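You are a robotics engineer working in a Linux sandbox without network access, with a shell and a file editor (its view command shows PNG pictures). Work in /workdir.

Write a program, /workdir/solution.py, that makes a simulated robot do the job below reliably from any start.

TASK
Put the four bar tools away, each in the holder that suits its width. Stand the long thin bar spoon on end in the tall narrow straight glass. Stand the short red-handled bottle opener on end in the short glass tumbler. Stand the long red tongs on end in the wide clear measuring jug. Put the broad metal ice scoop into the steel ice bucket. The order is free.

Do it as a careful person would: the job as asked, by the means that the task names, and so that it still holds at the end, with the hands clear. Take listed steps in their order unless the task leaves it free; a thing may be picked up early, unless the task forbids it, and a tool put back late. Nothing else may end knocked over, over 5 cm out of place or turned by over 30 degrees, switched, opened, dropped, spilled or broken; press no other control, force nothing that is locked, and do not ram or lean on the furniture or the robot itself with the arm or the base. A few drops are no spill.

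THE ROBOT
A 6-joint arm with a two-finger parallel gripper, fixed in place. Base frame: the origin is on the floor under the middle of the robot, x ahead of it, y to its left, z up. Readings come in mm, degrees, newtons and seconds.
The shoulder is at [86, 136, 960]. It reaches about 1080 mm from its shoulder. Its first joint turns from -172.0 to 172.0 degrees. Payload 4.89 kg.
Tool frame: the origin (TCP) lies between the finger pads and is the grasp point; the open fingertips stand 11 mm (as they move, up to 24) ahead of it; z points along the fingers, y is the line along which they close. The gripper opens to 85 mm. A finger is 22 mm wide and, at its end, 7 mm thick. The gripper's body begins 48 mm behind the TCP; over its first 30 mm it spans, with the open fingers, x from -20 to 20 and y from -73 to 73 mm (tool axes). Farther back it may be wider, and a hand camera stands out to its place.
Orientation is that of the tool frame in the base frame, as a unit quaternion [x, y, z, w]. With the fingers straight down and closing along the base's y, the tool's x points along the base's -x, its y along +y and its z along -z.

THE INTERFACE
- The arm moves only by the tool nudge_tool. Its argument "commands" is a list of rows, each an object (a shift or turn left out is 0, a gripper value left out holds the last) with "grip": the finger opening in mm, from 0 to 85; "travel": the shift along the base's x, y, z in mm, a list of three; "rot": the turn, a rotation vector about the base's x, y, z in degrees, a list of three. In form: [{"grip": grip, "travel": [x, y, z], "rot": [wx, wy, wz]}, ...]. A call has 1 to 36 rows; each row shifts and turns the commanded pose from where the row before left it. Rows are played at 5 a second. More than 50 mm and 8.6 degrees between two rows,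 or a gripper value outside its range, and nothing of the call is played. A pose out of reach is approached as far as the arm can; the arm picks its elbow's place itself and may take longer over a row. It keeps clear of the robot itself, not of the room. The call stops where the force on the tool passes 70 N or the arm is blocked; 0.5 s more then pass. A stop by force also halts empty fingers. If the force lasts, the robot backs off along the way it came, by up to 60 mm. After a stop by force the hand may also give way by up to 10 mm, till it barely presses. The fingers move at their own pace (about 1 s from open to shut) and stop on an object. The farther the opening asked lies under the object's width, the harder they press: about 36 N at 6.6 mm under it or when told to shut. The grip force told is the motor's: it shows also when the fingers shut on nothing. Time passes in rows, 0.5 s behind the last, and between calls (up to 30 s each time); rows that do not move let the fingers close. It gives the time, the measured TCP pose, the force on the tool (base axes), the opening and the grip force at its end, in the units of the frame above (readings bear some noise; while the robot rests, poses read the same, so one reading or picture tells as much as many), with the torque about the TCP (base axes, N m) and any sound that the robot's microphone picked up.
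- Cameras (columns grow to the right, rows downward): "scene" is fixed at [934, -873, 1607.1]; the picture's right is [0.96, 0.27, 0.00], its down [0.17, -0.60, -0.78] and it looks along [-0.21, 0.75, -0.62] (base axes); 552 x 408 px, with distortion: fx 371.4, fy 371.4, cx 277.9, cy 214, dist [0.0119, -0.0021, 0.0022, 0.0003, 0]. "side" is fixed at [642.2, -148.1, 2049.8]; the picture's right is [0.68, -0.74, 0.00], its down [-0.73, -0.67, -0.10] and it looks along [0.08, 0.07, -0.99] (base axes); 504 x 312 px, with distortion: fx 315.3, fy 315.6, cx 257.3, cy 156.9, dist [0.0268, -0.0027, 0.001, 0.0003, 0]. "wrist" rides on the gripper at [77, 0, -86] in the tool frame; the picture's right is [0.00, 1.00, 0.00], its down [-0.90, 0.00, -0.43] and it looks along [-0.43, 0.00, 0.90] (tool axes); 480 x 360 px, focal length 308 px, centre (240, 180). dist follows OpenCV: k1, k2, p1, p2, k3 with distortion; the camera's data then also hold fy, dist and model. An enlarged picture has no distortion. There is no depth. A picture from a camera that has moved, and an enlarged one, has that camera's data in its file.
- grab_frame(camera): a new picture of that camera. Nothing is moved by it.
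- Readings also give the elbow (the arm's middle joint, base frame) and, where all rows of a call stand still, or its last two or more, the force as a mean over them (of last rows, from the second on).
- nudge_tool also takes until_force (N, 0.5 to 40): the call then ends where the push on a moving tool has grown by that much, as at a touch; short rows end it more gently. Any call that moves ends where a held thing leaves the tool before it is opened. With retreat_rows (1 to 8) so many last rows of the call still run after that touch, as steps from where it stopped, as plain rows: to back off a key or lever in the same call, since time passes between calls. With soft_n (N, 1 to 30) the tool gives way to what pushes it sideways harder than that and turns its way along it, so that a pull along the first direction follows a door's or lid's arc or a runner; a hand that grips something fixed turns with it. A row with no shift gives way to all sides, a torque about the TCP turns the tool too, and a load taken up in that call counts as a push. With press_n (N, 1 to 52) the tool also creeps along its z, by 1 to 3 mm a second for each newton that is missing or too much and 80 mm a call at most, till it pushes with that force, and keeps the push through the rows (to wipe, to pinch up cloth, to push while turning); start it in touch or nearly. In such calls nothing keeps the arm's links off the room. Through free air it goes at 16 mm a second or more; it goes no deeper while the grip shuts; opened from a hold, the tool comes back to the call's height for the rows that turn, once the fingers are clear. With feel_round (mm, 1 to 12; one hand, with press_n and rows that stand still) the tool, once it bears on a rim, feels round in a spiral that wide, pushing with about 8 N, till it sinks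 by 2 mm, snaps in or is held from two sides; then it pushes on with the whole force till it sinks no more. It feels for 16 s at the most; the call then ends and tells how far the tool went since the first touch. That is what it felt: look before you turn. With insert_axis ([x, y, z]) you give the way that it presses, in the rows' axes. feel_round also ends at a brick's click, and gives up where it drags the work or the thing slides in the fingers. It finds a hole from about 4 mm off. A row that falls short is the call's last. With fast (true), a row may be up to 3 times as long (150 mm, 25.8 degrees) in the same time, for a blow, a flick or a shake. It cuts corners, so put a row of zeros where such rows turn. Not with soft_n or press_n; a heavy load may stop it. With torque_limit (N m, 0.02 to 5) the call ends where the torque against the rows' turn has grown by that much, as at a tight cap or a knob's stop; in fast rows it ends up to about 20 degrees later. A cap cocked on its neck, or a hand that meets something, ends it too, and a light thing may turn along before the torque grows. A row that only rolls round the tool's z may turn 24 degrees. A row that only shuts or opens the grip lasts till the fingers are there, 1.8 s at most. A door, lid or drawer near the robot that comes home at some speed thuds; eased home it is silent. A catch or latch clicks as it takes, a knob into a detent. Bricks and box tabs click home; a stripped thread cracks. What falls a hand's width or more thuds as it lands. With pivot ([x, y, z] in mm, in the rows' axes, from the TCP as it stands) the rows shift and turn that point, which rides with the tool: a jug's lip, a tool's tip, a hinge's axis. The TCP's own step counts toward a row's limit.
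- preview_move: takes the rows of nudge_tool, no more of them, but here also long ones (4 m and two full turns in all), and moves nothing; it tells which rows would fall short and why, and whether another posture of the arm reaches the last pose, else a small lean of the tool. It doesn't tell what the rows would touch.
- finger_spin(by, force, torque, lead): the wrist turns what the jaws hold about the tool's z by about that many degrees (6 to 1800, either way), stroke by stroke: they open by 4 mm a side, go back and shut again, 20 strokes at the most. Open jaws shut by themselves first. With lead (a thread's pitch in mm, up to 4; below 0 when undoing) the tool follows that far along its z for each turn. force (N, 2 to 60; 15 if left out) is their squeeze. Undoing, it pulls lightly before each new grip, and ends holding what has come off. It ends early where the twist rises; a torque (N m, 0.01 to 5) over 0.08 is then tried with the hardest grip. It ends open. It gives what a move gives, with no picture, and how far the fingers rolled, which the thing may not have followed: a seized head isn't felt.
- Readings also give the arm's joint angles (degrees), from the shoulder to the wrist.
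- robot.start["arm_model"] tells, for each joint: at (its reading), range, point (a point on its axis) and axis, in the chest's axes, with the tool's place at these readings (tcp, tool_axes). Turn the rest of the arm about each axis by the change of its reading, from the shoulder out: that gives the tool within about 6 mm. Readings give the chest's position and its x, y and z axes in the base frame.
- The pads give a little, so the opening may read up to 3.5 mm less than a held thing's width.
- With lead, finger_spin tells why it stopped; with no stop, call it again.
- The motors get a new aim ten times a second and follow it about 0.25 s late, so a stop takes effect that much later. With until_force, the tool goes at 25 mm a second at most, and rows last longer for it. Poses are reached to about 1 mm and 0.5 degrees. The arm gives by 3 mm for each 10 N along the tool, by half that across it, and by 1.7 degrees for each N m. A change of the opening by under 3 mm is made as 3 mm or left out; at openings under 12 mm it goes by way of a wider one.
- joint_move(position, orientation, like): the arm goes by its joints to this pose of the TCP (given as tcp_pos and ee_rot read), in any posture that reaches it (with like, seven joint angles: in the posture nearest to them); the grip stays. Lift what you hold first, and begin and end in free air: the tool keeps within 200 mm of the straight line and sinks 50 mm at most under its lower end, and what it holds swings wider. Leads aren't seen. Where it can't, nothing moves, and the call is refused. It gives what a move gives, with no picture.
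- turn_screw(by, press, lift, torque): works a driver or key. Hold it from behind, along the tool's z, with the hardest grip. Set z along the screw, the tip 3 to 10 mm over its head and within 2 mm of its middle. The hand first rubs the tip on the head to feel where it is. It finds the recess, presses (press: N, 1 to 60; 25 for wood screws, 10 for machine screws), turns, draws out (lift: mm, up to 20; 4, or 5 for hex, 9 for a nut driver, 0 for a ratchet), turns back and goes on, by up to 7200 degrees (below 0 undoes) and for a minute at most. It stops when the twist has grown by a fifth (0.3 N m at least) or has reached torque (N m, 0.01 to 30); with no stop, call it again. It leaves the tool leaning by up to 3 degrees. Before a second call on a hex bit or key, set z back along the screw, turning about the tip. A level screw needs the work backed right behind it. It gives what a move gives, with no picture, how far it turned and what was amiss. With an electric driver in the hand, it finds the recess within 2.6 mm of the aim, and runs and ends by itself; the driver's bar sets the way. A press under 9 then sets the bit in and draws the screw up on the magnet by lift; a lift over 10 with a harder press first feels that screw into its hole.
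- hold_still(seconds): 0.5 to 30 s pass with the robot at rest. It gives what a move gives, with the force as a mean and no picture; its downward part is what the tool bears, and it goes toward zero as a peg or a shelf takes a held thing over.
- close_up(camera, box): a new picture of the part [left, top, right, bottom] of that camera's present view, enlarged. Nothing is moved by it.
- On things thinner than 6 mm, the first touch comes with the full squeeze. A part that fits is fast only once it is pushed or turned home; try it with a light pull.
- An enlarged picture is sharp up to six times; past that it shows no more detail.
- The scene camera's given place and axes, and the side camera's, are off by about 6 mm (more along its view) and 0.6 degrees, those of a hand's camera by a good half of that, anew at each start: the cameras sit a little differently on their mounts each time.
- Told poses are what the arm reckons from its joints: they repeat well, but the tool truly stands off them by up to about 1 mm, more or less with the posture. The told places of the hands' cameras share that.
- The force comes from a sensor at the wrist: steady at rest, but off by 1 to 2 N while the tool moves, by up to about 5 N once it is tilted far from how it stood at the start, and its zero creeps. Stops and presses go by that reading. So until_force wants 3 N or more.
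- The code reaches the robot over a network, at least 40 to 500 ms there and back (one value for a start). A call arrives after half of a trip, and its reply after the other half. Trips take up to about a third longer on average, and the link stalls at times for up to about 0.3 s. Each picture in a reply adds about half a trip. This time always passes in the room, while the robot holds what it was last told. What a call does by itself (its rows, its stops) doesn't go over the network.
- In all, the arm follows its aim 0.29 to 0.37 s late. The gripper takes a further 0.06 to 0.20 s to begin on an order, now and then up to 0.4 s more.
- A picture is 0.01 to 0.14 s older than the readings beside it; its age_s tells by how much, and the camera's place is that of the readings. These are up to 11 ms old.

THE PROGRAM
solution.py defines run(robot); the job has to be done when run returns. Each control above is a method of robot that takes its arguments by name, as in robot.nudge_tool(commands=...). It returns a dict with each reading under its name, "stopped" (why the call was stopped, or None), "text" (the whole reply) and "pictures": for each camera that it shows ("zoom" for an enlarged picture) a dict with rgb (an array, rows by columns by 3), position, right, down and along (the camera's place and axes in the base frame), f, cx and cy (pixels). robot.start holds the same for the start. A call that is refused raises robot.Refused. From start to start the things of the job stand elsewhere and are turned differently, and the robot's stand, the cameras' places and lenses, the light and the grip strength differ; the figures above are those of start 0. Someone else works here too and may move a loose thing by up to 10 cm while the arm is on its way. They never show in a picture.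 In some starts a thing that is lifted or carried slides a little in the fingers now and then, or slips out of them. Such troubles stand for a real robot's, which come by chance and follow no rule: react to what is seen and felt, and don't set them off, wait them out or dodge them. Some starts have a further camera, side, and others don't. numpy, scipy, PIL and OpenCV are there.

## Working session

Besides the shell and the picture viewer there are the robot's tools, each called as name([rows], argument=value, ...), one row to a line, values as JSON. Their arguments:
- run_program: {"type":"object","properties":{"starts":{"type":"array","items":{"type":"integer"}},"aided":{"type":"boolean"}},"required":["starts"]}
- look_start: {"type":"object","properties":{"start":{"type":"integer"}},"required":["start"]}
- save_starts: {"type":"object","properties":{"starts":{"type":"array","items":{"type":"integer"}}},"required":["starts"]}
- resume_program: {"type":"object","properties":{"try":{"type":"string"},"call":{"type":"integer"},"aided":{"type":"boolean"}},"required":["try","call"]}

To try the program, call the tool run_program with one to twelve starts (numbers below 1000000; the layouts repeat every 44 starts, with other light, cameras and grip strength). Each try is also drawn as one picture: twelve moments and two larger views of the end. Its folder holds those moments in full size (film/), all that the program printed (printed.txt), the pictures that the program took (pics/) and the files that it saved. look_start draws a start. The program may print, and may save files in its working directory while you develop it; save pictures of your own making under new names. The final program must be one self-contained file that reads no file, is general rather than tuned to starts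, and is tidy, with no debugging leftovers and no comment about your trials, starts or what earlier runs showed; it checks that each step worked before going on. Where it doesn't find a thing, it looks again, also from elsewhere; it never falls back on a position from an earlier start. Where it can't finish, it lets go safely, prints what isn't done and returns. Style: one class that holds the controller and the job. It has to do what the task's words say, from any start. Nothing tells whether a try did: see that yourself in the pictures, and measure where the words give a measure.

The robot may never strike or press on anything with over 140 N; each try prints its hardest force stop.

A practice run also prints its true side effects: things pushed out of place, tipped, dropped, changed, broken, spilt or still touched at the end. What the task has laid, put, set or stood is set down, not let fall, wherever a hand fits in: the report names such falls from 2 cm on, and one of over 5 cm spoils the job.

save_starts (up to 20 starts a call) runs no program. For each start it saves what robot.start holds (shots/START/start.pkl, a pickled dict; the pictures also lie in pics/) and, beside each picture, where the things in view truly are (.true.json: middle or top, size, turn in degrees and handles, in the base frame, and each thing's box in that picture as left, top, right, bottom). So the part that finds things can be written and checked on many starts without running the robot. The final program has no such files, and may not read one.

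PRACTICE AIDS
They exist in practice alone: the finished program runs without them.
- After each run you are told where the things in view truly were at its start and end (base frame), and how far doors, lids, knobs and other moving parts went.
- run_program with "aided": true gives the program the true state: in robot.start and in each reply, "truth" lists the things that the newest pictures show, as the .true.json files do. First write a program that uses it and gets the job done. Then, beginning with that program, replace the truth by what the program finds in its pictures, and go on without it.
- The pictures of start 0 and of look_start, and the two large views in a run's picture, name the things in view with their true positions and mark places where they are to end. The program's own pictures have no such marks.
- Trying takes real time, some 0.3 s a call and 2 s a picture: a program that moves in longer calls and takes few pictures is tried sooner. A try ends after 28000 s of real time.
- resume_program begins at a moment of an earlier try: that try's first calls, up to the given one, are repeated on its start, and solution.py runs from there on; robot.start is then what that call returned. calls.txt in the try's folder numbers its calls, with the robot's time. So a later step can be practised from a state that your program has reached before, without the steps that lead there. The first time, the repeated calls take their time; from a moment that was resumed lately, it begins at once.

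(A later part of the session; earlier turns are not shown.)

```bash
cd /workdir; sed -n 1,430p solution.py
```

```text
"""Puts four bar tools away, each on end in its own holder.

Lengths are in mm and angles in radians unless a name says otherwise. Poses are 4 x 4 matrices in the base frame.
A tool's own frame has its origin at the tip that goes down, x along the tool and z up as it lies.
"""
import copy
from dataclasses import dataclass

import cv2
import numpy as np
from scipy.spatial.transform import Rotation

COUNTER = 850.0     # height of the counter's top
APPROACH = 100.0    # how far from a grasp the hand stops for a look
LIFT = 45.0         # how far a tool is lifted before it is carried
HOVER = 30.0        # how far over the rim a tool's tip stops for a look
RETREAT = 105.0     # how far the hand draws back from a tool that it has stood
SAG = 0.17          # the slope by which a carried tool may come to hang down between the fingers
AREA = (290.0, -900.0), (1130.0, 580.0)     # corners of the part of the counter that is searched
UP = np.array([0.0, 0.0, 1.0])
FINGERS_DOWN = np.diag([-1.0, 1.0, -1.0])
# Rows of places from which the hand camera surveys the counter: reach, height, outward tilt and bearings in degrees.
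SURVEY = ((470, 1340, -14, (35, 5, -25, -55)), (560, 1350, 6, (-60, -36, -12, 12, 36)),
          (700, 1350, 26, (26, 8, -10, -28, -46)))


@dataclass(frozen=True)
class Holder:
    name: str
    radius: float       # of the rim's middle
    height: float
    floor: float        # height of the inner floor
    wall: float         # half the thickness of the rim
    taper: float        # by how much the foot is narrower than the rim
    girth: float        # outer radius just under the rim
    lean: float         # degrees from upright at which its tool is let go
    overhang: float     # how far that tool may come to lean out over the rim
    sure: float         # the match from which it counts as seen


@dataclass(frozen=True)
class Grip:
    """A family of ways to take a tool."""
    places: tuple       # distances from the tip, the best first
    slants: tuple       # slants of the hand towards the tip in degrees, the best first
    opening: float      # finger opening that passes the tool there
    held: tuple         # least and greatest finger opening while it is held there
    lean: float = 0     # how many degrees the hand may lean to either side
    cost: float = 0     # above zero for grips that are meant for cramped places only


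@dataclass(frozen=True)
class Tool:
    name: str
    holder: Holder
    length: float
    axis: float         # height of its axis as it lies
    body: tuple         # (distance from the tip, radius) pairs that enclose it
    rise: float         # slope at which the hand draws back from it
    sure: float         # the match from which it counts as seen lying
    sure_stood: float   # the match from which it counts as seen in its holder
    grips: tuple


GLASS = Holder("tall glass", radius=31, height=150, floor=12, wall=2, taper=1, girth=32, lean=6, overhang=55, sure=0.22)
TUMBLER = Holder("tumbler", radius=39, height=92, floor=12, wall=2, taper=3, girth=40, lean=11, overhang=15, sure=0.22)
JUG = Holder("measuring jug", radius=59.5, height=145, floor=7, wall=2, taper=8, girth=60, lean=12, overhang=15, sure=0.22)
BUCKET = Holder("ice bucket", radius=90.5, height=190, floor=7, wall=5, taper=13, girth=103, lean=14, overhang=0, sure=0.16)
HOLDERS = (GLASS, TUMBLER, JUG, BUCKET)
JUG_HANDLE_AND_SPOUT = np.array([(72, 0, 129, 13), (92, 0, 120, 14), (96, 0, 95, 13), (95, 0, 70, 13),
                                 (94, 0, 45, 13), (-60, 0, 136, 14)], float)

OPENER = Tool("bottle opener", TUMBLER, length=140, axis=11, body=((14, 19), (30, 19), (50, 9), (110, 12), (132, 10)),
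              rise=0.9, sure=0.40, sure_stood=0.33,
              grips=(Grip((114, 90), (30, 20, 40, 10, 0, -20), 44, (15, 27)),
                     Grip((114, 90, 126, 68), (20, 40, 0, -20, -35), 36, (13, 27), lean=21, cost=90),
                     Grip((20,), (0, -20, 20), 56, (30, 46), cost=120)))
SCOOP = Tool("ice scoop", BUCKET, length=219, axis=27, body=((22, 30), (40, 38), (108, 38), (145, 10), (210, 12)),
             rise=1.2, sure=0.30, sure_stood=0.30,
             grips=(Grip((195, 183), (35, 42, 28, 20, 0, -20), 48, (15, 27)),
                    Grip((195, 180, 206, 163), (35, 20, 0, -20, -35), 38, (12, 27), lean=36, cost=90),
                    Grip((95, 75, 55), (0, -20, 20), 85, (62, 80), cost=120)))
TONGS = Tool("tongs", JUG, length=288, axis=15, body=((10, 15), (60, 14), (240, 12), (276, 15)),
             rise=0.3, sure=0.36, sure_stood=0.26,
             grips=(Grip((168, 190, 215, 140), (20, 10, 30, 0, 40, -20), 70, (7, 27)),
                    Grip((215, 235), (20, 40, 0, -20, -35), 46, (7, 27), lean=18, cost=90)))
SPOON = Tool("bar spoon", GLASS, length=290, axis=3, body=((10, 11), (30, 12), (45, 4), (270, 4), (283, 8)),
             rise=0.3, sure=0.30, sure_stood=0.22,
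             grips=(Grip((225, 240, 205, 170, 130, 90), (0,), 30, (1.5, 8)),
                    Grip((225, 258, 170, 110, 60), (0, 12, -12, 24, -24, 33, -33), 20, (1.5, 8), lean=7, cost=90)))
TOOLS = (OPENER, SCOOP, TONGS, SPOON)


def rigid(rotation, position):
    """Poses from rotation matrices and positions, which broadcast against each other."""
    rotation, position = np.asarray(rotation, float), np.asarray(position, float)
    pose = np.zeros(np.broadcast_shapes(rotation.shape[:-2], position.shape[:-1]) + (4, 4))
    pose[..., :3, :3], pose[..., :3, 3], pose[..., 3, 3] = rotation, position, 1.0
    return pose


def turn(axis, angle):
    """Rotation matrices about the x, y or z axis (0, 1 or 2)."""
    angle = np.asarray(angle, float)
    i, j = (axis + 1) % 3, (axis + 2) % 3
    matrix = np.zeros(angle.shape + (3, 3))
    matrix[..., axis, axis] = 1.0
    matrix[..., i, i] = matrix[..., j, j] = np.cos(angle)
    matrix[..., j, i], matrix[..., i, j] = np.sin(angle), -np.sin(angle)
    return matrix


def shifted(pose, shift):
    return rigid(pose[..., :3, :3], pose[..., :3, 3] + shift)


def carried(pose, points):
    """Points given in the frames of the poses, in the base frame: (..., points, 3)."""
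    return points @ np.swapaxes(pose[..., :3, :3], -1, -2) + pose[..., None, :3, 3]


def combinations(*values):
    return [a.ravel() for a in np.meshgrid(*values, indexing="ij")]


def wrapped(angle):
    return (angle + np.pi) % (2 * np.pi) - np.pi


def fingertip_reach(opening):
    """How far the fingertips stand ahead of the TCP."""
    return np.sqrt(57.0 ** 2 - (opening / 2 - 6.5) ** 2) - 33.3


def fingertip_depth(rotation, opening):
    """How far the lowest corner of the fingertips lies under the TCP."""
    x, y, z = np.moveaxis(rotation[..., 2, :3], -1, 0)
    return 11 * np.abs(x) + (opening / 2 + 7) * np.abs(y) - fingertip_reach(opening) * z


def hand_spheres(opening):
    """Spheres (x, y, z, radius) in the TCP's frame that enclose the hand; the first four are the fingers."""
    half, tip = opening / 2, fingertip_reach(opening)
    pairs = [(0, half + 4, tip - 9, 12), (0, half + 7, tip - 30, 14), (0, half * 0.7 + 24, tip - 52, 18),
             (0, 54, -74, 19), (0, 18, -70, 26)]
    singles = [(0, 0, -122, 42), (0, 0, -160, 42), (0, 0, -200, 44), (0, 0, -255, 52),
               (81, 0, -101, 21), (54, 0, -114, 13), (-41, 0, -103, 24)]
    return np.array([(x, side * y, z, r) for x, y, z, r in pairs for side in (1, -1)] + singles, float)


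def tool_spheres(tool, spread=False):
    """Spheres along a tool, in its own frame; spread is for tongs that have sprung open."""
    along, radius = np.array(tool.body, float).T
    u = np.linspace(along[0], along[-1], int(tool.length / 20))
    r = np.interp(u, along, radius)
    if spread and tool is TONGS:
        y = np.interp(u, (0, 264), (34, 4))
        return np.r_[np.c_[u, y, 0 * u, r], np.c_[u, -y, 0 * u, r]]
    return np.c_[u, 0 * u, 0 * u, r]


def rim_spheres(holder):
    angle = np.linspace(0, 2 * np.pi, 60)
    return np.stack(np.broadcast_arrays(holder.radius * np.cos(angle), holder.radius * np.sin(angle),
                                        holder.height - holder.wall, 3 * holder.wall), 1)


def placed_spheres(pose, spheres):
    centres = carried(pose, spheres[:, :3])
    return np.concatenate([centres, np.broadcast_to(spheres[:, 3:], centres.shape[:-1] + (1,))], -1)


def own_middle(thing):
    return np.array([thing.length / 2, 0, 0] if thing in TOOLS else [0, 0, thing.height / 2])


def posed(thing, place):
    """Poses from places; a place is the x, y and z of a thing's middle, its heading, its pitch and its roll."""
    rotation = turn(2, place[..., 3]) @ turn(1, place[..., 4]) @ turn(0, place[..., 5])
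    return rigid(rotation, place[..., :3] - rotation @ own_middle(thing))


def place_of(thing, pose):
    return np.r_[middle(thing, pose), Rotation.from_matrix(pose[:3, :3]).as_euler("ZYX")]


def resting(thing, x, y, heading):
    """Places of a tool that lies, or a holder that stands, on the counter."""
    height = COUNTER + (thing.axis if thing in TOOLS else thing.height / 2)
    return np.stack(np.broadcast_arrays(x, y, height, heading, 0.0, 0.0), -1)


def levelled(tool, pose):
    """A lying tool's pose without its roll."""
    return posed(tool, place_of(tool, pose) * (1, 1, 1, 1, 1, 0))


def middle(thing, pose):
    return pose[..., :3, :3] @ own_middle(thing) + pose[..., :3, 3]


def apart(thing, pose, other):
    """How far the ends of a tool, or the axis of a holder, lie apart in two poses."""
    ends = np.array([[0.0, 0, 0], [thing.length if thing in TOOLS else 0, 0, 0]])
    return np.linalg.norm(carried(pose, ends) - carried(other, ends), axis=-1).max(-1)


def gripped(in_hand):
    """A tool's pose in the TCP's frame once the closing fingers have centred it."""
    swing, _, roll = Rotation.from_matrix(in_hand[:3, :3]).as_euler("YZX")
    return rigid(turn(1, swing) @ turn(0, roll), in_hand[:3, 3] * (1, 0, 1))


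def sphere_gap(some, others):
    """Least distance between two sets of spheres."""
    a, b = some[..., :3], others[..., :3]
    square = (a * a).sum(-1)[..., None] + (b * b).sum(-1)[..., None, :] - 2 * a @ np.swapaxes(b, -1, -2)
    return (np.sqrt(np.maximum(square, 0)) - some[..., 3:] - others[..., None, :, 3]).min((-1, -2))



# An outline is a table with a row for each sample: its place (3), the way it runs (3), how far to the side it is
# seen, and its weights (3) for an edge, for red colour and for a thin part. A weight below zero: none belongs there.
EDGE, RED, THIN = np.eye(3)


def line(points, step, weights=EDGE, radii=None):
    """Samples along a line or, with radii, along both sides of a round body."""
    points = np.array(points, float)
    marks = np.r_[0, np.cumsum(np.linalg.norm(np.diff(points, axis=0), axis=1))]
    cuts = np.linspace(0, marks[-1], max(round(marks[-1] / step), 1) + 1)
    ends = np.stack([np.interp(cuts, marks, column) for column in points.T], 1)
    way = np.diff(ends, axis=0)
    way /= np.linalg.norm(way, axis=1, keepdims=True)
    radius = np.interp((cuts[1:] + cuts[:-1]) / 2, marks, np.broadcast_to(radii or 0.0, marks.shape))
    return np.concatenate([np.c_[(ends[1:] + ends[:-1]) / 2, way, side * radius, np.tile(weights, (len(way), 1))]
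                           for side in ((1, -1) if radii else (1,))])


def stretch(start, end, step, weights):
    """Samples along a tool's axis."""
    return line([(start, 0, 0), (end, 0, 0)], step, weights)


def rod(profile, step, weights=EDGE, axis=0):
    """Both sides of a round body along the x or z axis, from (distance, radius) pairs."""
    return line([at * np.eye(3)[axis] for at, _ in profile], step, weights, [radius for _, radius in profile])


def ring(radius, height, step, weights=EDGE, x=0.0, tube=None):
    angle = np.linspace(0, 2 * np.pi, 73)
    return line(np.c_[x + radius * np.cos(angle), radius * np.sin(angle), 0 * angle + height], step, weights, tube)


def mirrored(samples, axis=1):
    sign = np.ones(10)
    sign[[axis, axis + 3]] = -1
    return np.r_[samples, samples * sign]


def tongs_outline(spread):
    """The tongs with their tips that far to each side."""
    def arm(*points):
        return [(u, np.interp(u, (0, 250), (spread, 8)), z) for u, z in points]
    plate = np.r_[line(arm((0, 0), (3, 9), (18, 14.5), (36, 12), (52, 5)), 9), line(arm((54, 6), (99, 9)), 15),
                  line(arm((99, 10.5), (244, 10.5)), 18)]
    colours = np.r_[line(arm((6, 0), (46, 0)), 10, 2 * RED), line(arm((64, 0), (90, 0)), 13, -2 * RED),
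                    line(arm((104, 0), (240, 0)), 17, 2 * RED)]
    return np.r_[mirrored(np.r_[mirrored(plate, 2), colours]), ring(7, 0, 9, x=280), stretch(260, 284, 8, 2 * RED)]


OUTLINES = {
    SPOON: np.r_[mirrored(line([(0, 0, 2), (2, 5.5, 2), (8, 10.5, 2), (19, 12, 2), (30, 10, 2), (39, 3, 2)], 5)),
                 mirrored(line([(6, 4, 2), (14, 7, 2), (26, 7, 2), (35, 4, 2)], 5, 2 * THIN)),
                 stretch(40, 288, 7, 1.5 * THIN - 2 * RED), rod([(278, 4), (288, 4)], 5, THIN),
                 rod([(276, 6), (282, 7.5), (288, 6)], 4), line([(290, -4, 0), (290, 4, 0)], 4),
                 rod([(50, 12), (245, 12)], 18, -1.5 * THIN), rod([(254, 7.5), (269, 7.5)], 5, -3 * THIN),
                 stretch(-24, -6, 6, -2 * THIN), stretch(296, 314, 6, -2 * THIN)],
    OPENER: np.r_[mirrored(line([(2.7, 0, 0), (2.7, 10, 0), (5, 15.5, 0), (10, 17.5, 0), (29, 17.5, 0), (36, 13, 0),
                                 (41, 5, 0)], 6, 0.5 * EDGE + THIN - RED)),
                  rod([(50, 7.5), (109, 11.5), (131, 10.3), (137, 7)], 8), line([(140, -4, 0), (140, 4, 0)], 4),
                  stretch(54, 136, 8, 2 * RED), stretch(12, 28, 8, -3 * THIN), stretch(146, 158, 6, -2 * RED),
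                  rod([(60, 20), (135, 22)], 18, -RED)],
    SCOOP: np.r_[mirrored(np.r_[line([(0, 0, -21), (1.5, 11, -20), (7, 21, -17), (14, 29, -11), (26, 35, -4)], 5),
                                line([(26, 35, -4), (40, 37, 1), (56, 37.5, 4), (129, 36, 5)], 10),
                                line([(129, 36, 5), (129, 0, 5)], 4),
                                line([(129, 35, -2), (129, 27, -16), (129, 13, -25), (129, 0, -27)], 7, EDGE / 2)]),
                 rod([(134, 7), (147, 7), (200, 11), (212, 9.5)], 10), line([(219, -4, 0), (219, 4, 0)], 3),
                 line([(35, 0, 9), (129, 0, 9)], 12, EDGE / 2, 36.0), stretch(10, 215, 25, -3 * RED),
                 line([(134, 0, 3), (215, 0, 3)], 6, THIN + EDGE), rod([(145, 21), (215, 24)], 10, -0.5 * THIN)],
    TONGS: tongs_outline(35),
    GLASS: np.r_[ring(31, 150, 7), ring(30, 6, 14, 0.7 * EDGE), rod([(8, 30), (145, 31.5)], 17, axis=2)],
    TUMBLER: np.r_[ring(39, 92, 8), ring(36, 6, 16, 0.7 * EDGE), rod([(8, 36.5), (88, 40)], 13, axis=2)],
    JUG: np.r_[ring(60, 144.5, 13), ring(49.5, 2, 14), rod([(5, 52), (140, 60.5)], 11, axis=2)],
    BUCKET: np.r_[ring(91, 184.5, 18, tube=3.8), ring(80, 2, 25, 0.5 * EDGE), rod([(5, 80), (165, 87)], 16, axis=2)],
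}
SHUT_TONGS = tongs_outline(2)
UPRIGHT_SPOON = np.r_[stretch(0, 290, 5, THIN + EDGE - RED), rod([(50, 10), (265, 10)], 10, -0.5 * (THIN + EDGE)),
                      stretch(-20, -4, 4, -THIN - EDGE), stretch(294, 310, 4, -THIN - EDGE)]
SCOOP_BACK = np.r_[mirrored(line([(129, 0, 5), (129, 36, 5), (129, 35, -2), (129, 27, -16), (129, 13, -25),
                                  (129, 0, -27)], 4)), rod([(140, 7), (147, 7), (200, 11), (212, 9.5)], 14),
                   mirrored(line([(129, 13, -1), (129, 28, -1), (129, 21, -13), (129, 0, -20)], 5, THIN - RED))]
JUG_HANDLE = line([(62, 0, 133), (92, 0, 124), (97, 0, 110), (94, 0, 36)], 8, radii=9.0)


class View:
    """A picture with its camera: where things fall in it, and how well it shows an outline."""

    def __init__(self, picture, correction=np.eye(4)):
        self.rgb = np.asarray(picture["rgb"], np.uint8)
        self.told = rigid(np.transpose([picture["right"], picture["down"], picture["along"]]), picture["position"])
        self.pose = self.told @ correction
        self.focal = picture["f"], picture.get("fy", picture["f"])
        self.centre = picture["cx"], picture["cy"]
        self.distortion = picture.get("dist")
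        self.depth = np.full(self.rgb.shape[:2], 1e4, np.float32)
        self.maps = {}

    def pixels(self, x, y, z):
        """Column and row of points in the camera's frame, counted from the middle of the first pixel."""
        z = np.maximum(z, 1)
        x, y = np.clip(x / z, -2, 2), np.clip(y / z, -2, 2)
        if self.distortion is not None:
            k1, k2, p1, p2, _ = self.distortion
            square = x * x + y * y
            gain = 1 + square * (k1 + k2 * square) + 2 * (p1 * y + p2 * x)
            x, y = x * gain + p2 * square, y * gain + p1 * square
        return self.centre[0] - 0.5 + self.focal[0] * x, self.centre[1] - 0.5 + self.focal[1] * y

    def project(self, points):
        """Column, row and depth of points in the base frame."""
        x, y, z = carried(np.linalg.inv(self.pose), points).T
        return *self.pixels(x, y, z), z

    def without(self, spheres, ahead=0.0):
        """The same view, but for what lies in or behind these spheres, or up to that far ahead of them."""
        cover = np.full_like(self.depth, 1e4)
        for u, v, z, radius in sorted(zip(*self.project(spheres[:, :3]), spheres[:, 3]), key=lambda disc: -disc[2]):
            if z > radius + 15:
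                cv2.circle(cover, (round(u), round(v)), round(self.focal[0] * radius / z), float(z - radius - ahead), -1)
        view = copy.copy(self)
        view.depth = np.minimum(self.depth, cover)
        return view

    def box(self, spheres):
        """Left, top, right and bottom of the part of the picture that shows these spheres."""
        u, v, z = self.project(spheres[:, :3])
        margin, size = self.focal[0] * spheres[:, 3] / np.maximum(z, 100), np.array(self.depth.shape[::-1])
        first = np.clip([(u - margin).min(), (v - margin).min()], 0, size - 40)
        return [int(edge) for edge in np.r_[first, np.clip([(u + margin).max(), (v + margin).max()], first + 40, size)]]

    def features(self, blur, scale):
        """Maps of how sharp edges run (as the doubled angle), of red colour and of thin parts, packed into bytes."""
        blur, window = (2 ** (round(2 * np.log2(size)) / 2) for size in (np.clip(blur * scale, 0.7, 11), 25 * scale))
        if (blur, window) not in self.maps:
            def smooth(image, share):
                return cv2.GaussianBlur(image, (0, 0), share * blur)
            light = np.log(self.rgb + np.float32(25))
            gx, gy = (cv2.Scharr(smooth(light, 0.55), cv2.CV_32F, *order, scale=1 / 32) for order in ((1, 0), (0, 1)))
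            xx, yy, xy = (smooth(product.mean(-1), 0.8) for product in (gx * gx, gy * gy, gx * gy))
            energy = xx + yy
            energy = 2 * np.percentile(energy, 30) + (0.004 / blur) ** 2 + 0.5 * energy + 1.5 * smooth(energy, 3)
            rgb = cv2.GaussianBlur(self.rgb.astype(np.float32), (0, 0), 0.6)
            red = np.clip((rgb[..., 0] - rgb[..., 1:].max(-1)) / (rgb[..., 0] + 15) * 5 - 1.1, 0, 1)
            ground = cv2.medianBlur(self.rgb[..., 1], 2 * int(min(window, 100)) + 1)
            thin = smooth(np.abs(light[..., 1] - np.log(ground + np.float32(25))), 0.8)
            maps = np.dstack([(yy - xx) / energy, -2 * xy / energy, np.minimum(1.3 * smooth(red, 0.7), 1),
                              thin / (0.07 + 0.6 * thin + 0.7 * smooth(thin, 3))])
            self.maps[blur, window] = np.uint8(np.clip(128.5 + 100 * maps, 0, 255))
        return self.maps[blur, window]

    def shows(self, outline, poses, blur):
        """For each pose and sample: how well it is borne out, and whether it is in sight. The blur is in mm."""
        local = (np.linalg.inv(self.pose) @ poses).astype(np.float32)
        samples = outline.T.astype(np.float32)
        x, y, z = np.swapaxes(local[:, :3, :3] @ samples[:3] + local[:, :3, 3:], 0, 1)
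        a, b, c = np.swapaxes(local[:, :3, :3] @ samples[3:6], 0, 1)
        nx, ny, nz = b * z - c * y, c * x - a * z, a * y - b * x
        aside = samples[6] / np.sqrt(np.maximum(nx * nx + ny * ny + nz * nz - samples[6] ** 2, 1))
        x, y, z = x + aside * nx, y + aside * ny, z + aside * nz
        u, v = self.pixels(x, y, z)
        seen = (z > 20) & (z < cv2.remap(self.depth, u, v, cv2.INTER_NEAREST))
        if not seen.any():
            return 0 * u, seen
        found = cv2.remap(self.features(blur, self.focal[0] / z[seen].mean()), u, v, cv2.INTER_LINEAR)
        found = (found - np.float32(128)) / 100
        du, dv = a * z - c * x, b * z - c * y
        edge = (found[..., 0] * (du * du - dv * dv) + found[..., 1] * 2 * du * dv) / (du * du + dv * dv + 1)
        return (samples[7] * edge + samples[8] * found[..., 2] + samples[9] * found[..., 3]) * seen, seen


def tally(outline, views, poses, blur):
    """For each pose and sample, summed over the views: how well it is borne out, and how often it is in sight."""
    total, count = np.zeros((2, len(poses), len(outline)), np.float32)
    centres = carried(poses, outline[:, :3].mean(0, keepdims=True))[:, 0]
    size = np.linalg.norm(outline[:, :3].std(0)) * 1.5 + 10
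    for view in views:
        u, v, z = view.project(centres)
        rows, columns = view.depth.shape
        beside = np.maximum(np.abs(u - columns / 2) - columns / 2, np.abs(v - rows / 2) - rows / 2)
        near = np.flatnonzero((z > 0) & (beside * z < size * view.focal[0]))
        for some in np.array_split(near, 1 + len(near) * len(outline) // 100000) if len(near) else ():
            value, seen = view.shows(outline, poses[some], blur)
            total[some] += value
            count[some] += seen
    return total, count


def match(outline, views, poses, blur):
    """How well the views together show an outline at each of the poses: about 0 for nothing, 0.4 for a clear sight."""
    weights = np.maximum(outline[:, 7:], 0).sum(1)
    total, count = tally(outline, views, poses, blur)
    return total.sum(1) / ((count + 0.4) @ weights)


def climb(rate, starts, steps, rounds=10, brood=24):
    """Improves each start (a row of numbers) by random steps that shrink; returns the rows, best first, and their rates."""
    random = np.random.default_rng(0)
    best = np.array(starts, float)
    for share in np.geomspace(1, 0.12, rounds):
        moves = random.normal(size=(len(best), brood, len(steps))) * steps * share
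        moves[:, 0] = 0
        tries = best[:, None] + moves
        rates = rate(tries.reshape(-1, len(steps))).reshape(len(best), brood)
        best, rates = tries[np.arange(len(best)), rates.argmax(1)], rates.max(1)
    order = np.argsort(-rates)
    return best[order], rates[order]


def peaks(rates, count):
```

```bash
cd /workdir; sed -n 430,830p solution.py
```

```text
def peaks(rates, count):
    """Rows and columns of the highest separate peaks of a map."""
    rows, columns = np.nonzero(rates == cv2.dilate(rates, np.ones((7, 7))))
    best = np.argsort(-rates[rows, columns])[:count]
    return rows[best], columns[best]


def likely_stands(holder, views, low, high):
    """Places (see posed) between two corners of the counter where a holder may well stand."""
    x, y = np.meshgrid(np.arange(low[0], high[0], 7), np.arange(low[1], high[1], 7))
    places = resting(holder, x, y, 0)
    rates = match(OUTLINES[holder][::2], views, posed(holder, places).reshape(-1, 4, 4), 4.5)
    return places[peaks(rates.reshape(x.shape), 6)]


def likely_lies(tool, views, low, high, lift=0.0):
    """Places between two corners of the counter where a tool may well lie; its outline is slid over a plan view."""
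    cell = 3.0
    half = int(tool.length / 2 / cell) + 10
    x, y = np.meshgrid(*(np.arange(a - half * cell, b + half * cell, cell) for a, b in zip(low, high)))
    probes = np.array([(0, 0, 0, np.cos(angle), np.sin(angle), 0, 0, *weights) for angle, weights in zip(
        np.radians((0, 90, 45, 135, 0, 0)), (EDGE, EDGE, EDGE, EDGE, RED, THIN))])
    points = np.c_[x.ravel(), y.ravel(), np.full(x.size, COUNTER + tool.axis + lift)]
    total, count = tally(probes, views, rigid(np.eye(3), points), 4.0)
    seen = (total / (count + 0.4)).reshape(x.shape + (6,))
    plan = np.dstack([(seen[..., 0:4:2] - seen[..., 1:4:2]) / 2, seen[..., 4:]])
    outline = OUTLINES[tool]
    spots = outline[:, :3] + outline[:, 6:7] * np.cross(outline[:, 3:6], -UP) - own_middle(tool)
    rates, headings = np.float32(-np.inf), np.float32(0)
    for heading in np.linspace(0, 2 * np.pi, int(tool.length / 3), endpoint=False, dtype=np.float32):
        columns, rows, _ = np.rint(spots @ turn(2, heading).T / cell + half).astype(int).T
        doubled = 2 * (np.arctan2(outline[:, 4], outline[:, 3]) + heading)
        weights = np.c_[outline[:, 7] * np.cos(doubled), outline[:, 7] * np.sin(doubled), outline[:, 8:]]
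        stencil = np.zeros((2 * half + 1, 2 * half + 1, 4), np.float32)
        np.add.at(stencil, (rows, columns), weights)
        rate = cv2.matchTemplate(plan, stencil, cv2.TM_CCORR)
        rates, headings = np.maximum(rate, rates), np.where(rate > rates, heading, headings)
    best = peaks(rates, 6)
    x, y = x[half:, half:][best], y[half:, half:][best]
    return np.concatenate([resting(tool, x, y, headings[best] + flip) for flip in (0, np.pi)]) + [0, 0, lift, 0, 0, 0]


def fit(outline, views, poses_of, starts, steps, keep=10, doubt=None):
    """Fits an outline whose poses follow from rows of numbers; returns the best pose and how well that is shown.

    The steps are those for each number that move the outline by about a millimetre; doubt weighs against unlikely rows.
    """
    def rate(numbers, blur):
        return match(outline, views, poses_of(numbers), blur) - (doubt(numbers) if doubt else 0)

    left, best = starts[np.argsort(-rate(starts, 4.0))], []
    while len(left) and len(best) < keep:
        best.append(left[0])
        left = left[(np.abs(left - left[0]) > 12 * np.array(steps)).any(1)]
    for blur in (4.0, 1.6):
        best, rates = climb(lambda tries: rate(tries, blur), best, np.multiply(steps, blur), 3 * np.count_nonzero(steps))
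        best = best[:4]
    return poses_of(best[0]), rates[0]


def settle(thing, views, places, doubt=None):
    """Fits a thing that rests on the counter, from some likely places."""
    steps = (1, 1, 0, 0, 0, 0) if thing in HOLDERS else (1, 1, 0, 1.5 / thing.length, 0, 0.03 * (thing is SCOOP))
    return fit(OUTLINES[thing], views, lambda tries: posed(thing, tries), np.atleast_2d(places), steps, doubt=doubt)


def find(thing, views, low, high):
    """Fits a thing that rests between two corners of the counter."""
    return settle(thing, views, (likely_stands if thing in HOLDERS else likely_lies)(thing, views, low, high))


def find_again(thing, views, pose, error):
    """Fits a thing where it was last seen, to within about that many mm, or some way off if that is clearly better."""
    place = place_of(thing, pose)
    near = settle(thing, views, place + np.c_[np.transpose(combinations(*[(-1.3 * error, 0, 1.3 * error)] * 2)), np.zeros((9, 4))],
                  lambda tries: 0.02 * (apart(thing, posed(thing, tries), pose) / error) ** 2)
    others = (likely_stands if thing in HOLDERS else likely_lies)(thing, views, place[:2] - 125, place[:2] + 125)
    if thing in HOLDERS:
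        others[:, 3] = place[3]
    far = settle(thing, views, others[np.cos(others[:, 3] - place[3]) > 0])
    return far if far[1] > max(near[1], 0.12) + 0.08 else near


def find_tumbled(tool, views, low, high):
    """Fits a tool that may lie rolled over, or propped on something, between two corners of the counter."""
    def sunk(tries):
        lower_end = tries[:, 2] - COUNTER - np.abs(np.sin(tries[:, 4])) * tool.length / 2
        return 0.02 * (np.maximum(1 - lower_end, 0) + np.maximum(lower_end - 42, 0))

    places = np.concatenate([likely_lies(tool, views, low, high, lift) for lift in (0, 15, 30)])
    pitch, roll = combinations((-0.24, -0.16, -0.08, 0, 0.08, 0.16, 0.24), np.radians(np.arange(0, 360, 30)))
    places = (places[:, None] + np.c_[np.zeros((len(roll), 4)), pitch, roll]).reshape(-1, 6)
    steps = (1, 1, 1.5, 1.5 / tool.length, 2 / tool.length, 0.04)
    return fit(OUTLINES[tool], views, lambda tries: posed(tool, tries), places, steps, 24, sunk)


def find_leaning(tool, views, foot):
    """Fits a tool that leans in its holder, which stands at that point."""
    holder = tool.holder

    def leaning(numbers):
        toward, roll, back, aside, lean, rise = np.moveaxis(numbers, -1, 0)
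        inner = 0.85 * holder.radius
        tip = np.stack([-back.clip(-inner, inner), aside.clip(-inner, inner), holder.floor + rise.clip(-5, 30)], -1)
        return rigid(turn(2, toward), foot) @ rigid(turn(1, lean.clip(0, 0.9) - np.pi / 2) @ turn(0, roll), tip)

    toward, roll, back = combinations(np.radians(np.arange(0, 360, 5)), np.radians(np.arange(0, 360, 20)),
                                      holder.radius * np.linspace(-0.4, 0.8, 7))
    lean = np.arctan((back + holder.radius - 6) / (holder.height - holder.floor))
    starts = np.c_[toward, roll, back, 0 * back, lean, 0 * back + 3]
    outline = {SPOON: UPRIGHT_SPOON, SCOOP: SCOOP_BACK}.get(tool, OUTLINES[tool])
    return fit(outline, views, leaning, starts, (0.015, 0.04, 1, 1, 1 / tool.length, 1), 20)


def find_held(tool, views, hand, in_hand):
    """Fits a tool in the fingers of a hand at that pose: about as it was, unless it has clearly slid or swung."""
    axis = in_hand[:3, 0]
    pivot = in_hand[:3, 3] - axis * (axis @ in_hand[:3, 3])

    def slid(numbers):
        swing, along, across = np.moveaxis(numbers, -1, 0)
        shift = along[..., None] * axis + across.clip(-15, 15)[..., None] * np.cross(axis, (0, 1, 0))
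        return hand @ rigid(turn(1, swing), pivot + shift) @ shifted(in_hand, -pivot)

    def doubt(numbers):
        return 0.08 * np.tanh(np.abs(numbers) @ (2.0, 0.02, 0.04)) + 0.12 * np.abs(numbers[:, 0])

    outline = UPRIGHT_SPOON if tool is SPOON else OUTLINES[tool]
    if tool is TONGS and abs(in_hand[1, 1]) > 0.7:
        outline = SHUT_TONGS
    starts = np.transpose(combinations(np.radians(np.arange(-75, 76, 1.5)), np.arange(-24, 25, 6), (-5, 0, 5)))
    near, far = (fit(outline, views, slid, some, (1 / tool.length, 1, 1), doubt=doubt)
                 for some in (np.zeros((1, 3)), starts))
    return far if far[1] > near[1] + 0.04 else near


def turned_to_handle(views, jug):
    """The jug's pose with its x axis towards the handle."""
    poses = jug @ rigid(turn(2, np.radians(np.arange(0, 360, 3))), np.zeros(3))
    return poses[match(JUG_HANDLE, views, poses, 2.5).argmax()]


def fit_camera(views, where, error, moving):
    """Corrects the views of one camera, whose pose is off by about that many mm, so that they fit the things.

    A camera that moves sees each thing from several places; only its views' agreement counts then.
    """
    sights = {thing: [view for view in views if view.shows(OUTLINES[thing], pose[None], 4.0)[1].mean() > 0.5]
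              for thing, pose in where.items()}
    spread = np.repeat([error, np.radians(error / 10)], 3)

    def correction(numbers):
        return rigid(Rotation.from_rotvec(numbers[..., 3:]).as_matrix(), numbers[..., :3])

    def rate(tries, blur):
        total = -0.01 * ((tries / spread) ** 2).sum(1)
        undo = np.linalg.inv(correction(tries))
        for thing, seen_in in sights.items():
            poses = [view.pose @ undo @ np.linalg.inv(view.told) @ where[thing] for view in seen_in]
            if moving and poses:
                centre = middle(thing, where[thing])
                drifts = [(middle(thing, pose) - centre, view.pose[:3, 3] - centre) for view, pose in zip(seen_in, poses)]
                drift = np.mean([shift - np.outer(shift[:, 2] / ray[2], ray) for shift, ray in drifts], 0)
                poses = [shifted(pose, -drift) for pose in poses]
            total = total + sum(view.shows(OUTLINES[thing], pose, blur)[0].mean(1) for view, pose in zip(seen_in, poses))
        return total

    now = np.linalg.inv(views[0].told) @ views[0].pose
    best = np.tile(np.r_[now[:3, 3], Rotation.from_matrix(now[:3, :3]).as_rotvec()], (1 if moving else 5, 1))
    best, _ = climb(lambda tries: rate(tries, 4.0), best, spread * (1 if moving else 1.5), 12, 40)
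    best, _ = climb(lambda tries: rate(tries, 1.6), best[:1], spread / 2, 25, 60)
    for view in views:
        view.pose = view.told @ correction(best[0])
    return correction(best[0])

class Setback(Exception):
    """A step did not work out; the job looks again and retries."""


class BarTidier:
    """The controller and the job."""

    def __init__(self, robot):
        self.robot = robot
        self.reading = robot.start
        self.where = {}         # the pose of each holder and of each lying tool, as last seen
        self.left_at = {}       # for a tool that has been held, where it last left the fingers
        self.stood = set()      # the tools that left the fingers in or over their holders
        self.attempts = dict.fromkeys(TOOLS, 0)
        self.held = None        # the tool between the fingers
        self.grip = None        # the grip that it is held by
        self.in_hand = None     # its pose in the TCP's frame
        self.taken_from = None  # the pose in which it lay
        self.opening = 85.0
        self.corrections = {}   # for each camera, from its told pose to its true one
        self.random = np.random.default_rng(0)
        self.read_arm_model(robot.start)

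    # ---------------------------------------------------------------- the arm

    def read_arm_model(self, start):
        model = start["arm_model"]
        points = np.array(model["point"]) + start["chest position"]
        across = np.array(model["axis"][1])
        flat = points - np.outer(points @ across, across)
        tcp = np.array(model["tcp"]) + start["chest position"]
        self.base = points[0]
        self.upper_arm = np.linalg.norm(flat[3] - flat[1])
        self.forearm = np.linalg.norm(flat[4] - flat[3])
        self.wrist_link = np.linalg.norm((points[6] - points[5]) @ np.array(model["axis"][5]))
        self.hand_length = (tcp - points[5]) @ np.array(model["axis"][6])
        self.offsets = (points - self.base) @ across
        self.limits = np.radians(np.delete(model["range"], 2, 0))

    @staticmethod
    def pose_in(reading):
        return rigid(Rotation.from_quat(reading["ee_rot"]).as_matrix(), reading["tcp_pos"])

    @property
    def pose(self):
        return self.pose_in(self.reading)

    def joints(self, pose):
        """Joint angles for TCP poses, and their margin to the joints' ends (below zero when out of reach)."""
        wrist = pose[..., :3, 3] - self.hand_length * pose[..., :3, 2] - self.base
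        span = np.maximum(np.hypot(wrist[..., 0], wrist[..., 1]), self.offsets[5] + 1)
        pan = np.arctan2(wrist[..., 1], wrist[..., 0]) - np.arcsin(self.offsets[5] / span)
        m = turn(2, -pan) @ pose[..., :3, :3] @ FINGERS_DOWN
        pitch = np.arctan2(m[..., 0, 2], m[..., 2, 2])
        swing = np.arcsin(np.clip(m[..., 1, 2], -1, 1))
        roll = -np.arctan2(m[..., 1, 0], m[..., 1, 1])
        out = np.sqrt(span ** 2 - self.offsets[5] ** 2) - self.wrist_link * np.cos(pitch)
        high = wrist[..., 2] + self.wrist_link * np.sin(pitch)
        a, b = self.upper_arm, self.forearm
        elbow = np.arccos(np.clip((out ** 2 + high ** 2 - a * a - b * b) / (2 * a * b), -1, 1))
        lift = np.arctan2(out, high) - np.arctan2(b * np.sin(elbow), a + b * np.cos(elbow))
        q = np.stack([pan, lift, elbow, lift + elbow - pitch, swing + np.pi / 2, roll], -1)
        low = np.maximum(self.limits[:, 0], np.radians([-100, -60, 12, -60, 20, -172]))
        top = np.minimum(self.limits[:, 1], np.radians([100, 100, 150, 245, 160, 172]))
        return q, np.minimum(q - low, top - q).min(-1)

    def arm_spheres(self, q):
        """Spheres that enclose the wrist (2), the forearm (6) and the upper arm (5)."""
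        def point(out, side, high):
            return np.stack(np.broadcast_arrays(out, side, high), -1)
        lift, bend = q[..., 1], q[..., 1] + q[..., 2]
        elbow = self.upper_arm * point(np.sin(lift), 0.0, np.cos(lift))
        wrist = elbow + self.forearm * point(np.sin(bend), 0.0, np.cos(bend))
        parts = [(wrist + [0, self.offsets[5], 0], 62), (wrist + [0, self.offsets[5] / 2, 0], 48)]
        parts += [(wrist + s * (elbow - wrist) + [0, self.offsets[3] - 10 * (s == 0), 0], 48 + 14 * s)
                  for s in np.linspace(0, 1, 6)]
        parts += [(s * elbow + [0, self.offsets[1], 0], 62) for s in np.linspace(0, 1, 5)]
        centres = carried(rigid(turn(2, q[..., 0]), self.base), np.stack([p for p, _ in parts], -2))
        radii = np.broadcast_to(np.array([[r] for _, r in parts], float), centres.shape[:-1] + (1,))
        return np.concatenate([centres, radii], -1)

    # ---------------------------------------------------------------- clearance

    def holder_gap(self, spheres, holder):
        """Least distance from spheres to a holder's wall, bail, handle and spout, and to a tool that may stand in it."""
        where = self.where[holder]
        out = np.linalg.norm(spheres[..., :2] - where[:2, 3], axis=-1)
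        above = spheres[..., 2] - COUNTER - holder.height
        radius = holder.radius + holder.taper * np.minimum(above, 0) / holder.height
        wall = np.hypot(out - radius, np.maximum(above, 0)) - holder.wall
        gap = np.minimum(wall, np.hypot(out - np.clip(out, holder.radius, holder.girth), np.maximum(above + 14, 0)))
        for tool in TOOLS:
            if tool.holder is holder and tool not in self.where and tool is not self.held:
                top = holder.floor + tool.length - holder.height
                cone = holder.radius + holder.overhang * np.clip(above / top, 0, 1)
                gap = np.minimum(gap, np.maximum(out - cone, above - top))
        gap = (gap - spheres[..., 3]).min(-1)
        if holder is JUG:
            gap = np.minimum(gap, sphere_gap(spheres, placed_spheres(where, JUG_HANDLE_AND_SPOUT)))
        return gap

    def things_gap(self, spheres, but=()):
        """Least distance from spheres to the holders and the lying tools."""
        gaps = [np.full(spheres.shape[:-2], 500.0)]
        for thing, where in self.where.items():
            if thing not in but:
                gaps.append(self.holder_gap(spheres, thing) if thing in HOLDERS
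                            else sphere_gap(spheres, placed_spheres(where, tool_spheres(thing, True))) + 6)
        return np.min(gaps, 0)

    def back_line(self):
        """The bar's bottles and pumps stand right behind the holders: x of the backmost holder's axis."""
        return max([850.0] + [self.where[holder][0, 3] for holder in HOLDERS if holder in self.where])

    def clearance(self, pose, opening, load=None, working_on=None):
        """Room around the arm, the hand and its load (tool, pose in the TCP's frame); negative when out of reach.

        For the tool that is being worked on, the fingers may touch it and the counter, and it may enter its holder.
        """
        q, margin = self.joints(pose)
        arm, hand = self.arm_spheres(q), placed_spheres(pose, hand_spheres(opening))
        robot = np.concatenate([hand, arm[..., :8, :]], -2)
        cargo = placed_spheres(pose @ load[1], tool_spheres(load[0])) if load else hand[..., :0, :]
        moving = np.concatenate([robot, cargo], -2)
        aloft = robot[..., 4:, :] if working_on else moving
        gaps = [(aloft[..., 2] - aloft[..., 3]).min(-1) - COUNTER,
                (arm[..., :8, 2] - arm[..., :8, 3]).min(-1) - COUNTER - 15,
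                sphere_gap(np.concatenate([hand, cargo], -2), arm[..., 3:, :]) - 10,
                self.back_line() + 60 - (moving[..., 0] + moving[..., 3]).max(-1),
                self.things_gap(robot, [working_on])]
        if working_on:
            gaps += [self.things_gap(cargo, [working_on, working_on.holder])] if load else []
        elif load:
            lever = np.linalg.norm(cargo[..., :2] - pose[..., None, :2, 3], axis=-1, keepdims=True)
            gaps.append(self.things_gap(np.concatenate([cargo, cargo - SAG * lever * np.r_[UP, 0]], -2)))
        return np.minimum(np.min(gaps, 0), np.where(margin > 0, np.inf, 500 * margin - 10))

    def strain(self, poses, room, opening):
        """A cost for TCP poses that grows with little room, joints near their ends and a hand near the bottles."""
        hand = placed_spheres(poses, hand_spheres(opening))
        beyond = (hand[..., 0] + hand[..., 3]).max(-1) - self.back_line() + 30
        cost = 200 / np.clip(room, 1, 35) + 2 / np.clip(self.joints(poses)[1], 0.02, 0.3) + np.maximum(beyond, 0) / 2
        return np.where(room > 1, cost, np.inf)

    # ---------------------------------------------------------------- planning

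    def whim(self, tool, count):
        """Random costs for so many choices; after several attempts at a tool they give the other choices a chance."""
        return self.random.uniform(0, 6 * max(self.attempts[tool] - 2, 0), count)

    @staticmethod
    def grasps(tool, grip):
        """Ways to take a tool: TCP poses in its frame with the fingertips on the counter, and a cost for each."""
        leans = np.unique(np.linspace(-grip.lean, grip.lean, 7))
        place, slant, lean, flip = combinations(grip.places, grip.slants, leans, (0, np.pi))
        cost = grip.cost + 0.15 * np.abs(place - place[0]) + 0.2 * np.abs(slant - slant[0]) + np.abs(lean)
        slant, lean = np.radians(slant), np.radians(lean)
        rotation = turn(0, lean) @ turn(1, slant) @ FINGERS_DOWN @ turn(2, flip)
        height = fingertip_depth(rotation, np.mean(grip.held)) - tool.axis
        return rigid(rotation, np.c_[place + 0.7 * height * np.tan(slant), -height * np.tan(lean), height]), cost

    @staticmethod
    def approach(grasp, distance):
        """The pose from which a grasp is entered: backed off upward and along the fingers, but to neither side."""
        up = UP - grasp[..., :3, 1] * grasp[..., 2:3, 1]
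        return shifted(grasp, distance * (0.75 * up - 0.3 * grasp[..., :3, 2]))

    @staticmethod
    def withdrawn(pose, tool, in_hand, distance):
        """The pose to which the hand draws back from a tool that it has stood: sideways off it, and upward."""
        away = in_hand[2, 0] * in_hand[:3, 0] - UP
        way = pose[..., :3, :3] @ away / np.linalg.norm(away) + tool.rise * UP
        return shifted(pose, distance * way / np.hypot(1, tool.rise))

    def stands(self, tool):
        """Poses of a tool that hovers over its holder and that leans in it, and a cost for each pair."""
        holder = tool.holder
        share, toward, roll = combinations((0.5, 1.0, 1.6), np.radians(np.arange(0, 360, 30)),
                                           np.radians(np.arange(0, 360, 15)))
        lean = np.radians(holder.lean)
        rotation = turn(2, toward) @ turn(1, share * lean - np.pi / 2) @ turn(0, roll)
        set_back = (holder.height - holder.floor) * np.maximum(np.tan(share * lean) - np.tan(lean), 0)
        foot = self.where[holder][:3, 3]
        tip = foot + holder.floor * UP - set_back[:, None] * np.c_[np.cos(toward), np.sin(toward), 0 * toward]
        cost = 5 * np.abs(np.sin(roll)) + 2 * (1 + np.cos(toward)) + 6 * np.abs(share - 1)
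        return rigid(rotation, foot + (holder.height + HOVER) * UP), rigid(rotation, tip), cost

    def plan_stand(self, tool, grip, in_hand, like=None):
        """The best TCP poses for hovering and for letting go with the tool held like this, and their cost."""
        hovers, finals, cost = self.stands(tool)
        hovers, finals = hovers @ np.linalg.inv(in_hand), finals @ np.linalg.inv(in_hand)
        keep = np.minimum(self.joints(hovers)[1], self.joints(finals)[1]) > 0
        if not keep.any():
            return None, None, np.inf
        hovers, finals, cost = hovers[keep], finals[keep], cost[keep]
        going_in = hovers, (hovers + finals) / 2, shifted(finals, -3 * UP)
        going_off = [self.withdrawn(finals, tool, in_hand, share * RETREAT) for share in (0.25, 0.6, 1)]
        room = np.min([self.clearance(poses, grip.opening, (tool, in_hand), tool) for poses in going_in]
                      + [self.clearance(poses, grip.opening, None, tool) for poses in going_off], 0)
        cost = cost + np.maximum(self.strain(hovers, room, grip.opening), self.strain(finals, room, grip.opening))
        sight = hovers[:, :3, 3] - self.robot.start["pictures"]["scene"]["position"]
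        side_on = np.abs((hovers[:, :3, 1] * sight).sum(-1)) / np.linalg.norm(sight, axis=-1)
        cost = cost + 3 * hovers[:, 2, 2] + 3 + 25 * np.maximum(0.4 - side_on, 0)
        if like is None:
            best = np.argmin(cost + 3 * self.whim(tool, len(cost)))
        else:
            best = np.argmin(cost + 20 * np.linalg.norm(hovers[:, :3, :3] - like[:3, :3], axis=(1, 2)))
        return hovers[best], finals[best], cost[best]

    def grasp_strain(self, tool, grip, hands):
        """The strain of going into these TCP poses on the counter, and of rising from them."""
        way = [self.approach(hands, distance) for distance in (0, 40, APPROACH)] + [shifted(hands, LIFT * UP)]
        return self.strain(hands, self.clearance(np.array(way), grip.opening, None, tool).min(0), grip.opening)

    def plan_grasp(self, tool, where):
        """The best grip and TCP pose for taking a tool that lies there, and the cost of that and of standing it."""
        best = None, None, np.inf
        for grip in tool.grips:
            grasps, cost = self.grasps(tool, grip)
            hands = levelled(tool, where) @ grasps
            sunk = COUNTER + fingertip_depth(hands, np.mean(grip.held)) - hands[:, 2, 3]
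            hands = shifted(hands, np.outer(np.maximum(sunk, 0), UP))
            cost = cost + self.whim(tool, len(cost)) + self.grasp_strain(tool, grip, hands)
            for k in np.argsort(cost)[:48]:
                if cost[k] + 18 < best[2]:
                    total = cost[k] + min(self.plan_stand(tool, grip, np.linalg.inv(hands[k]) @ where)[2], 100)
```

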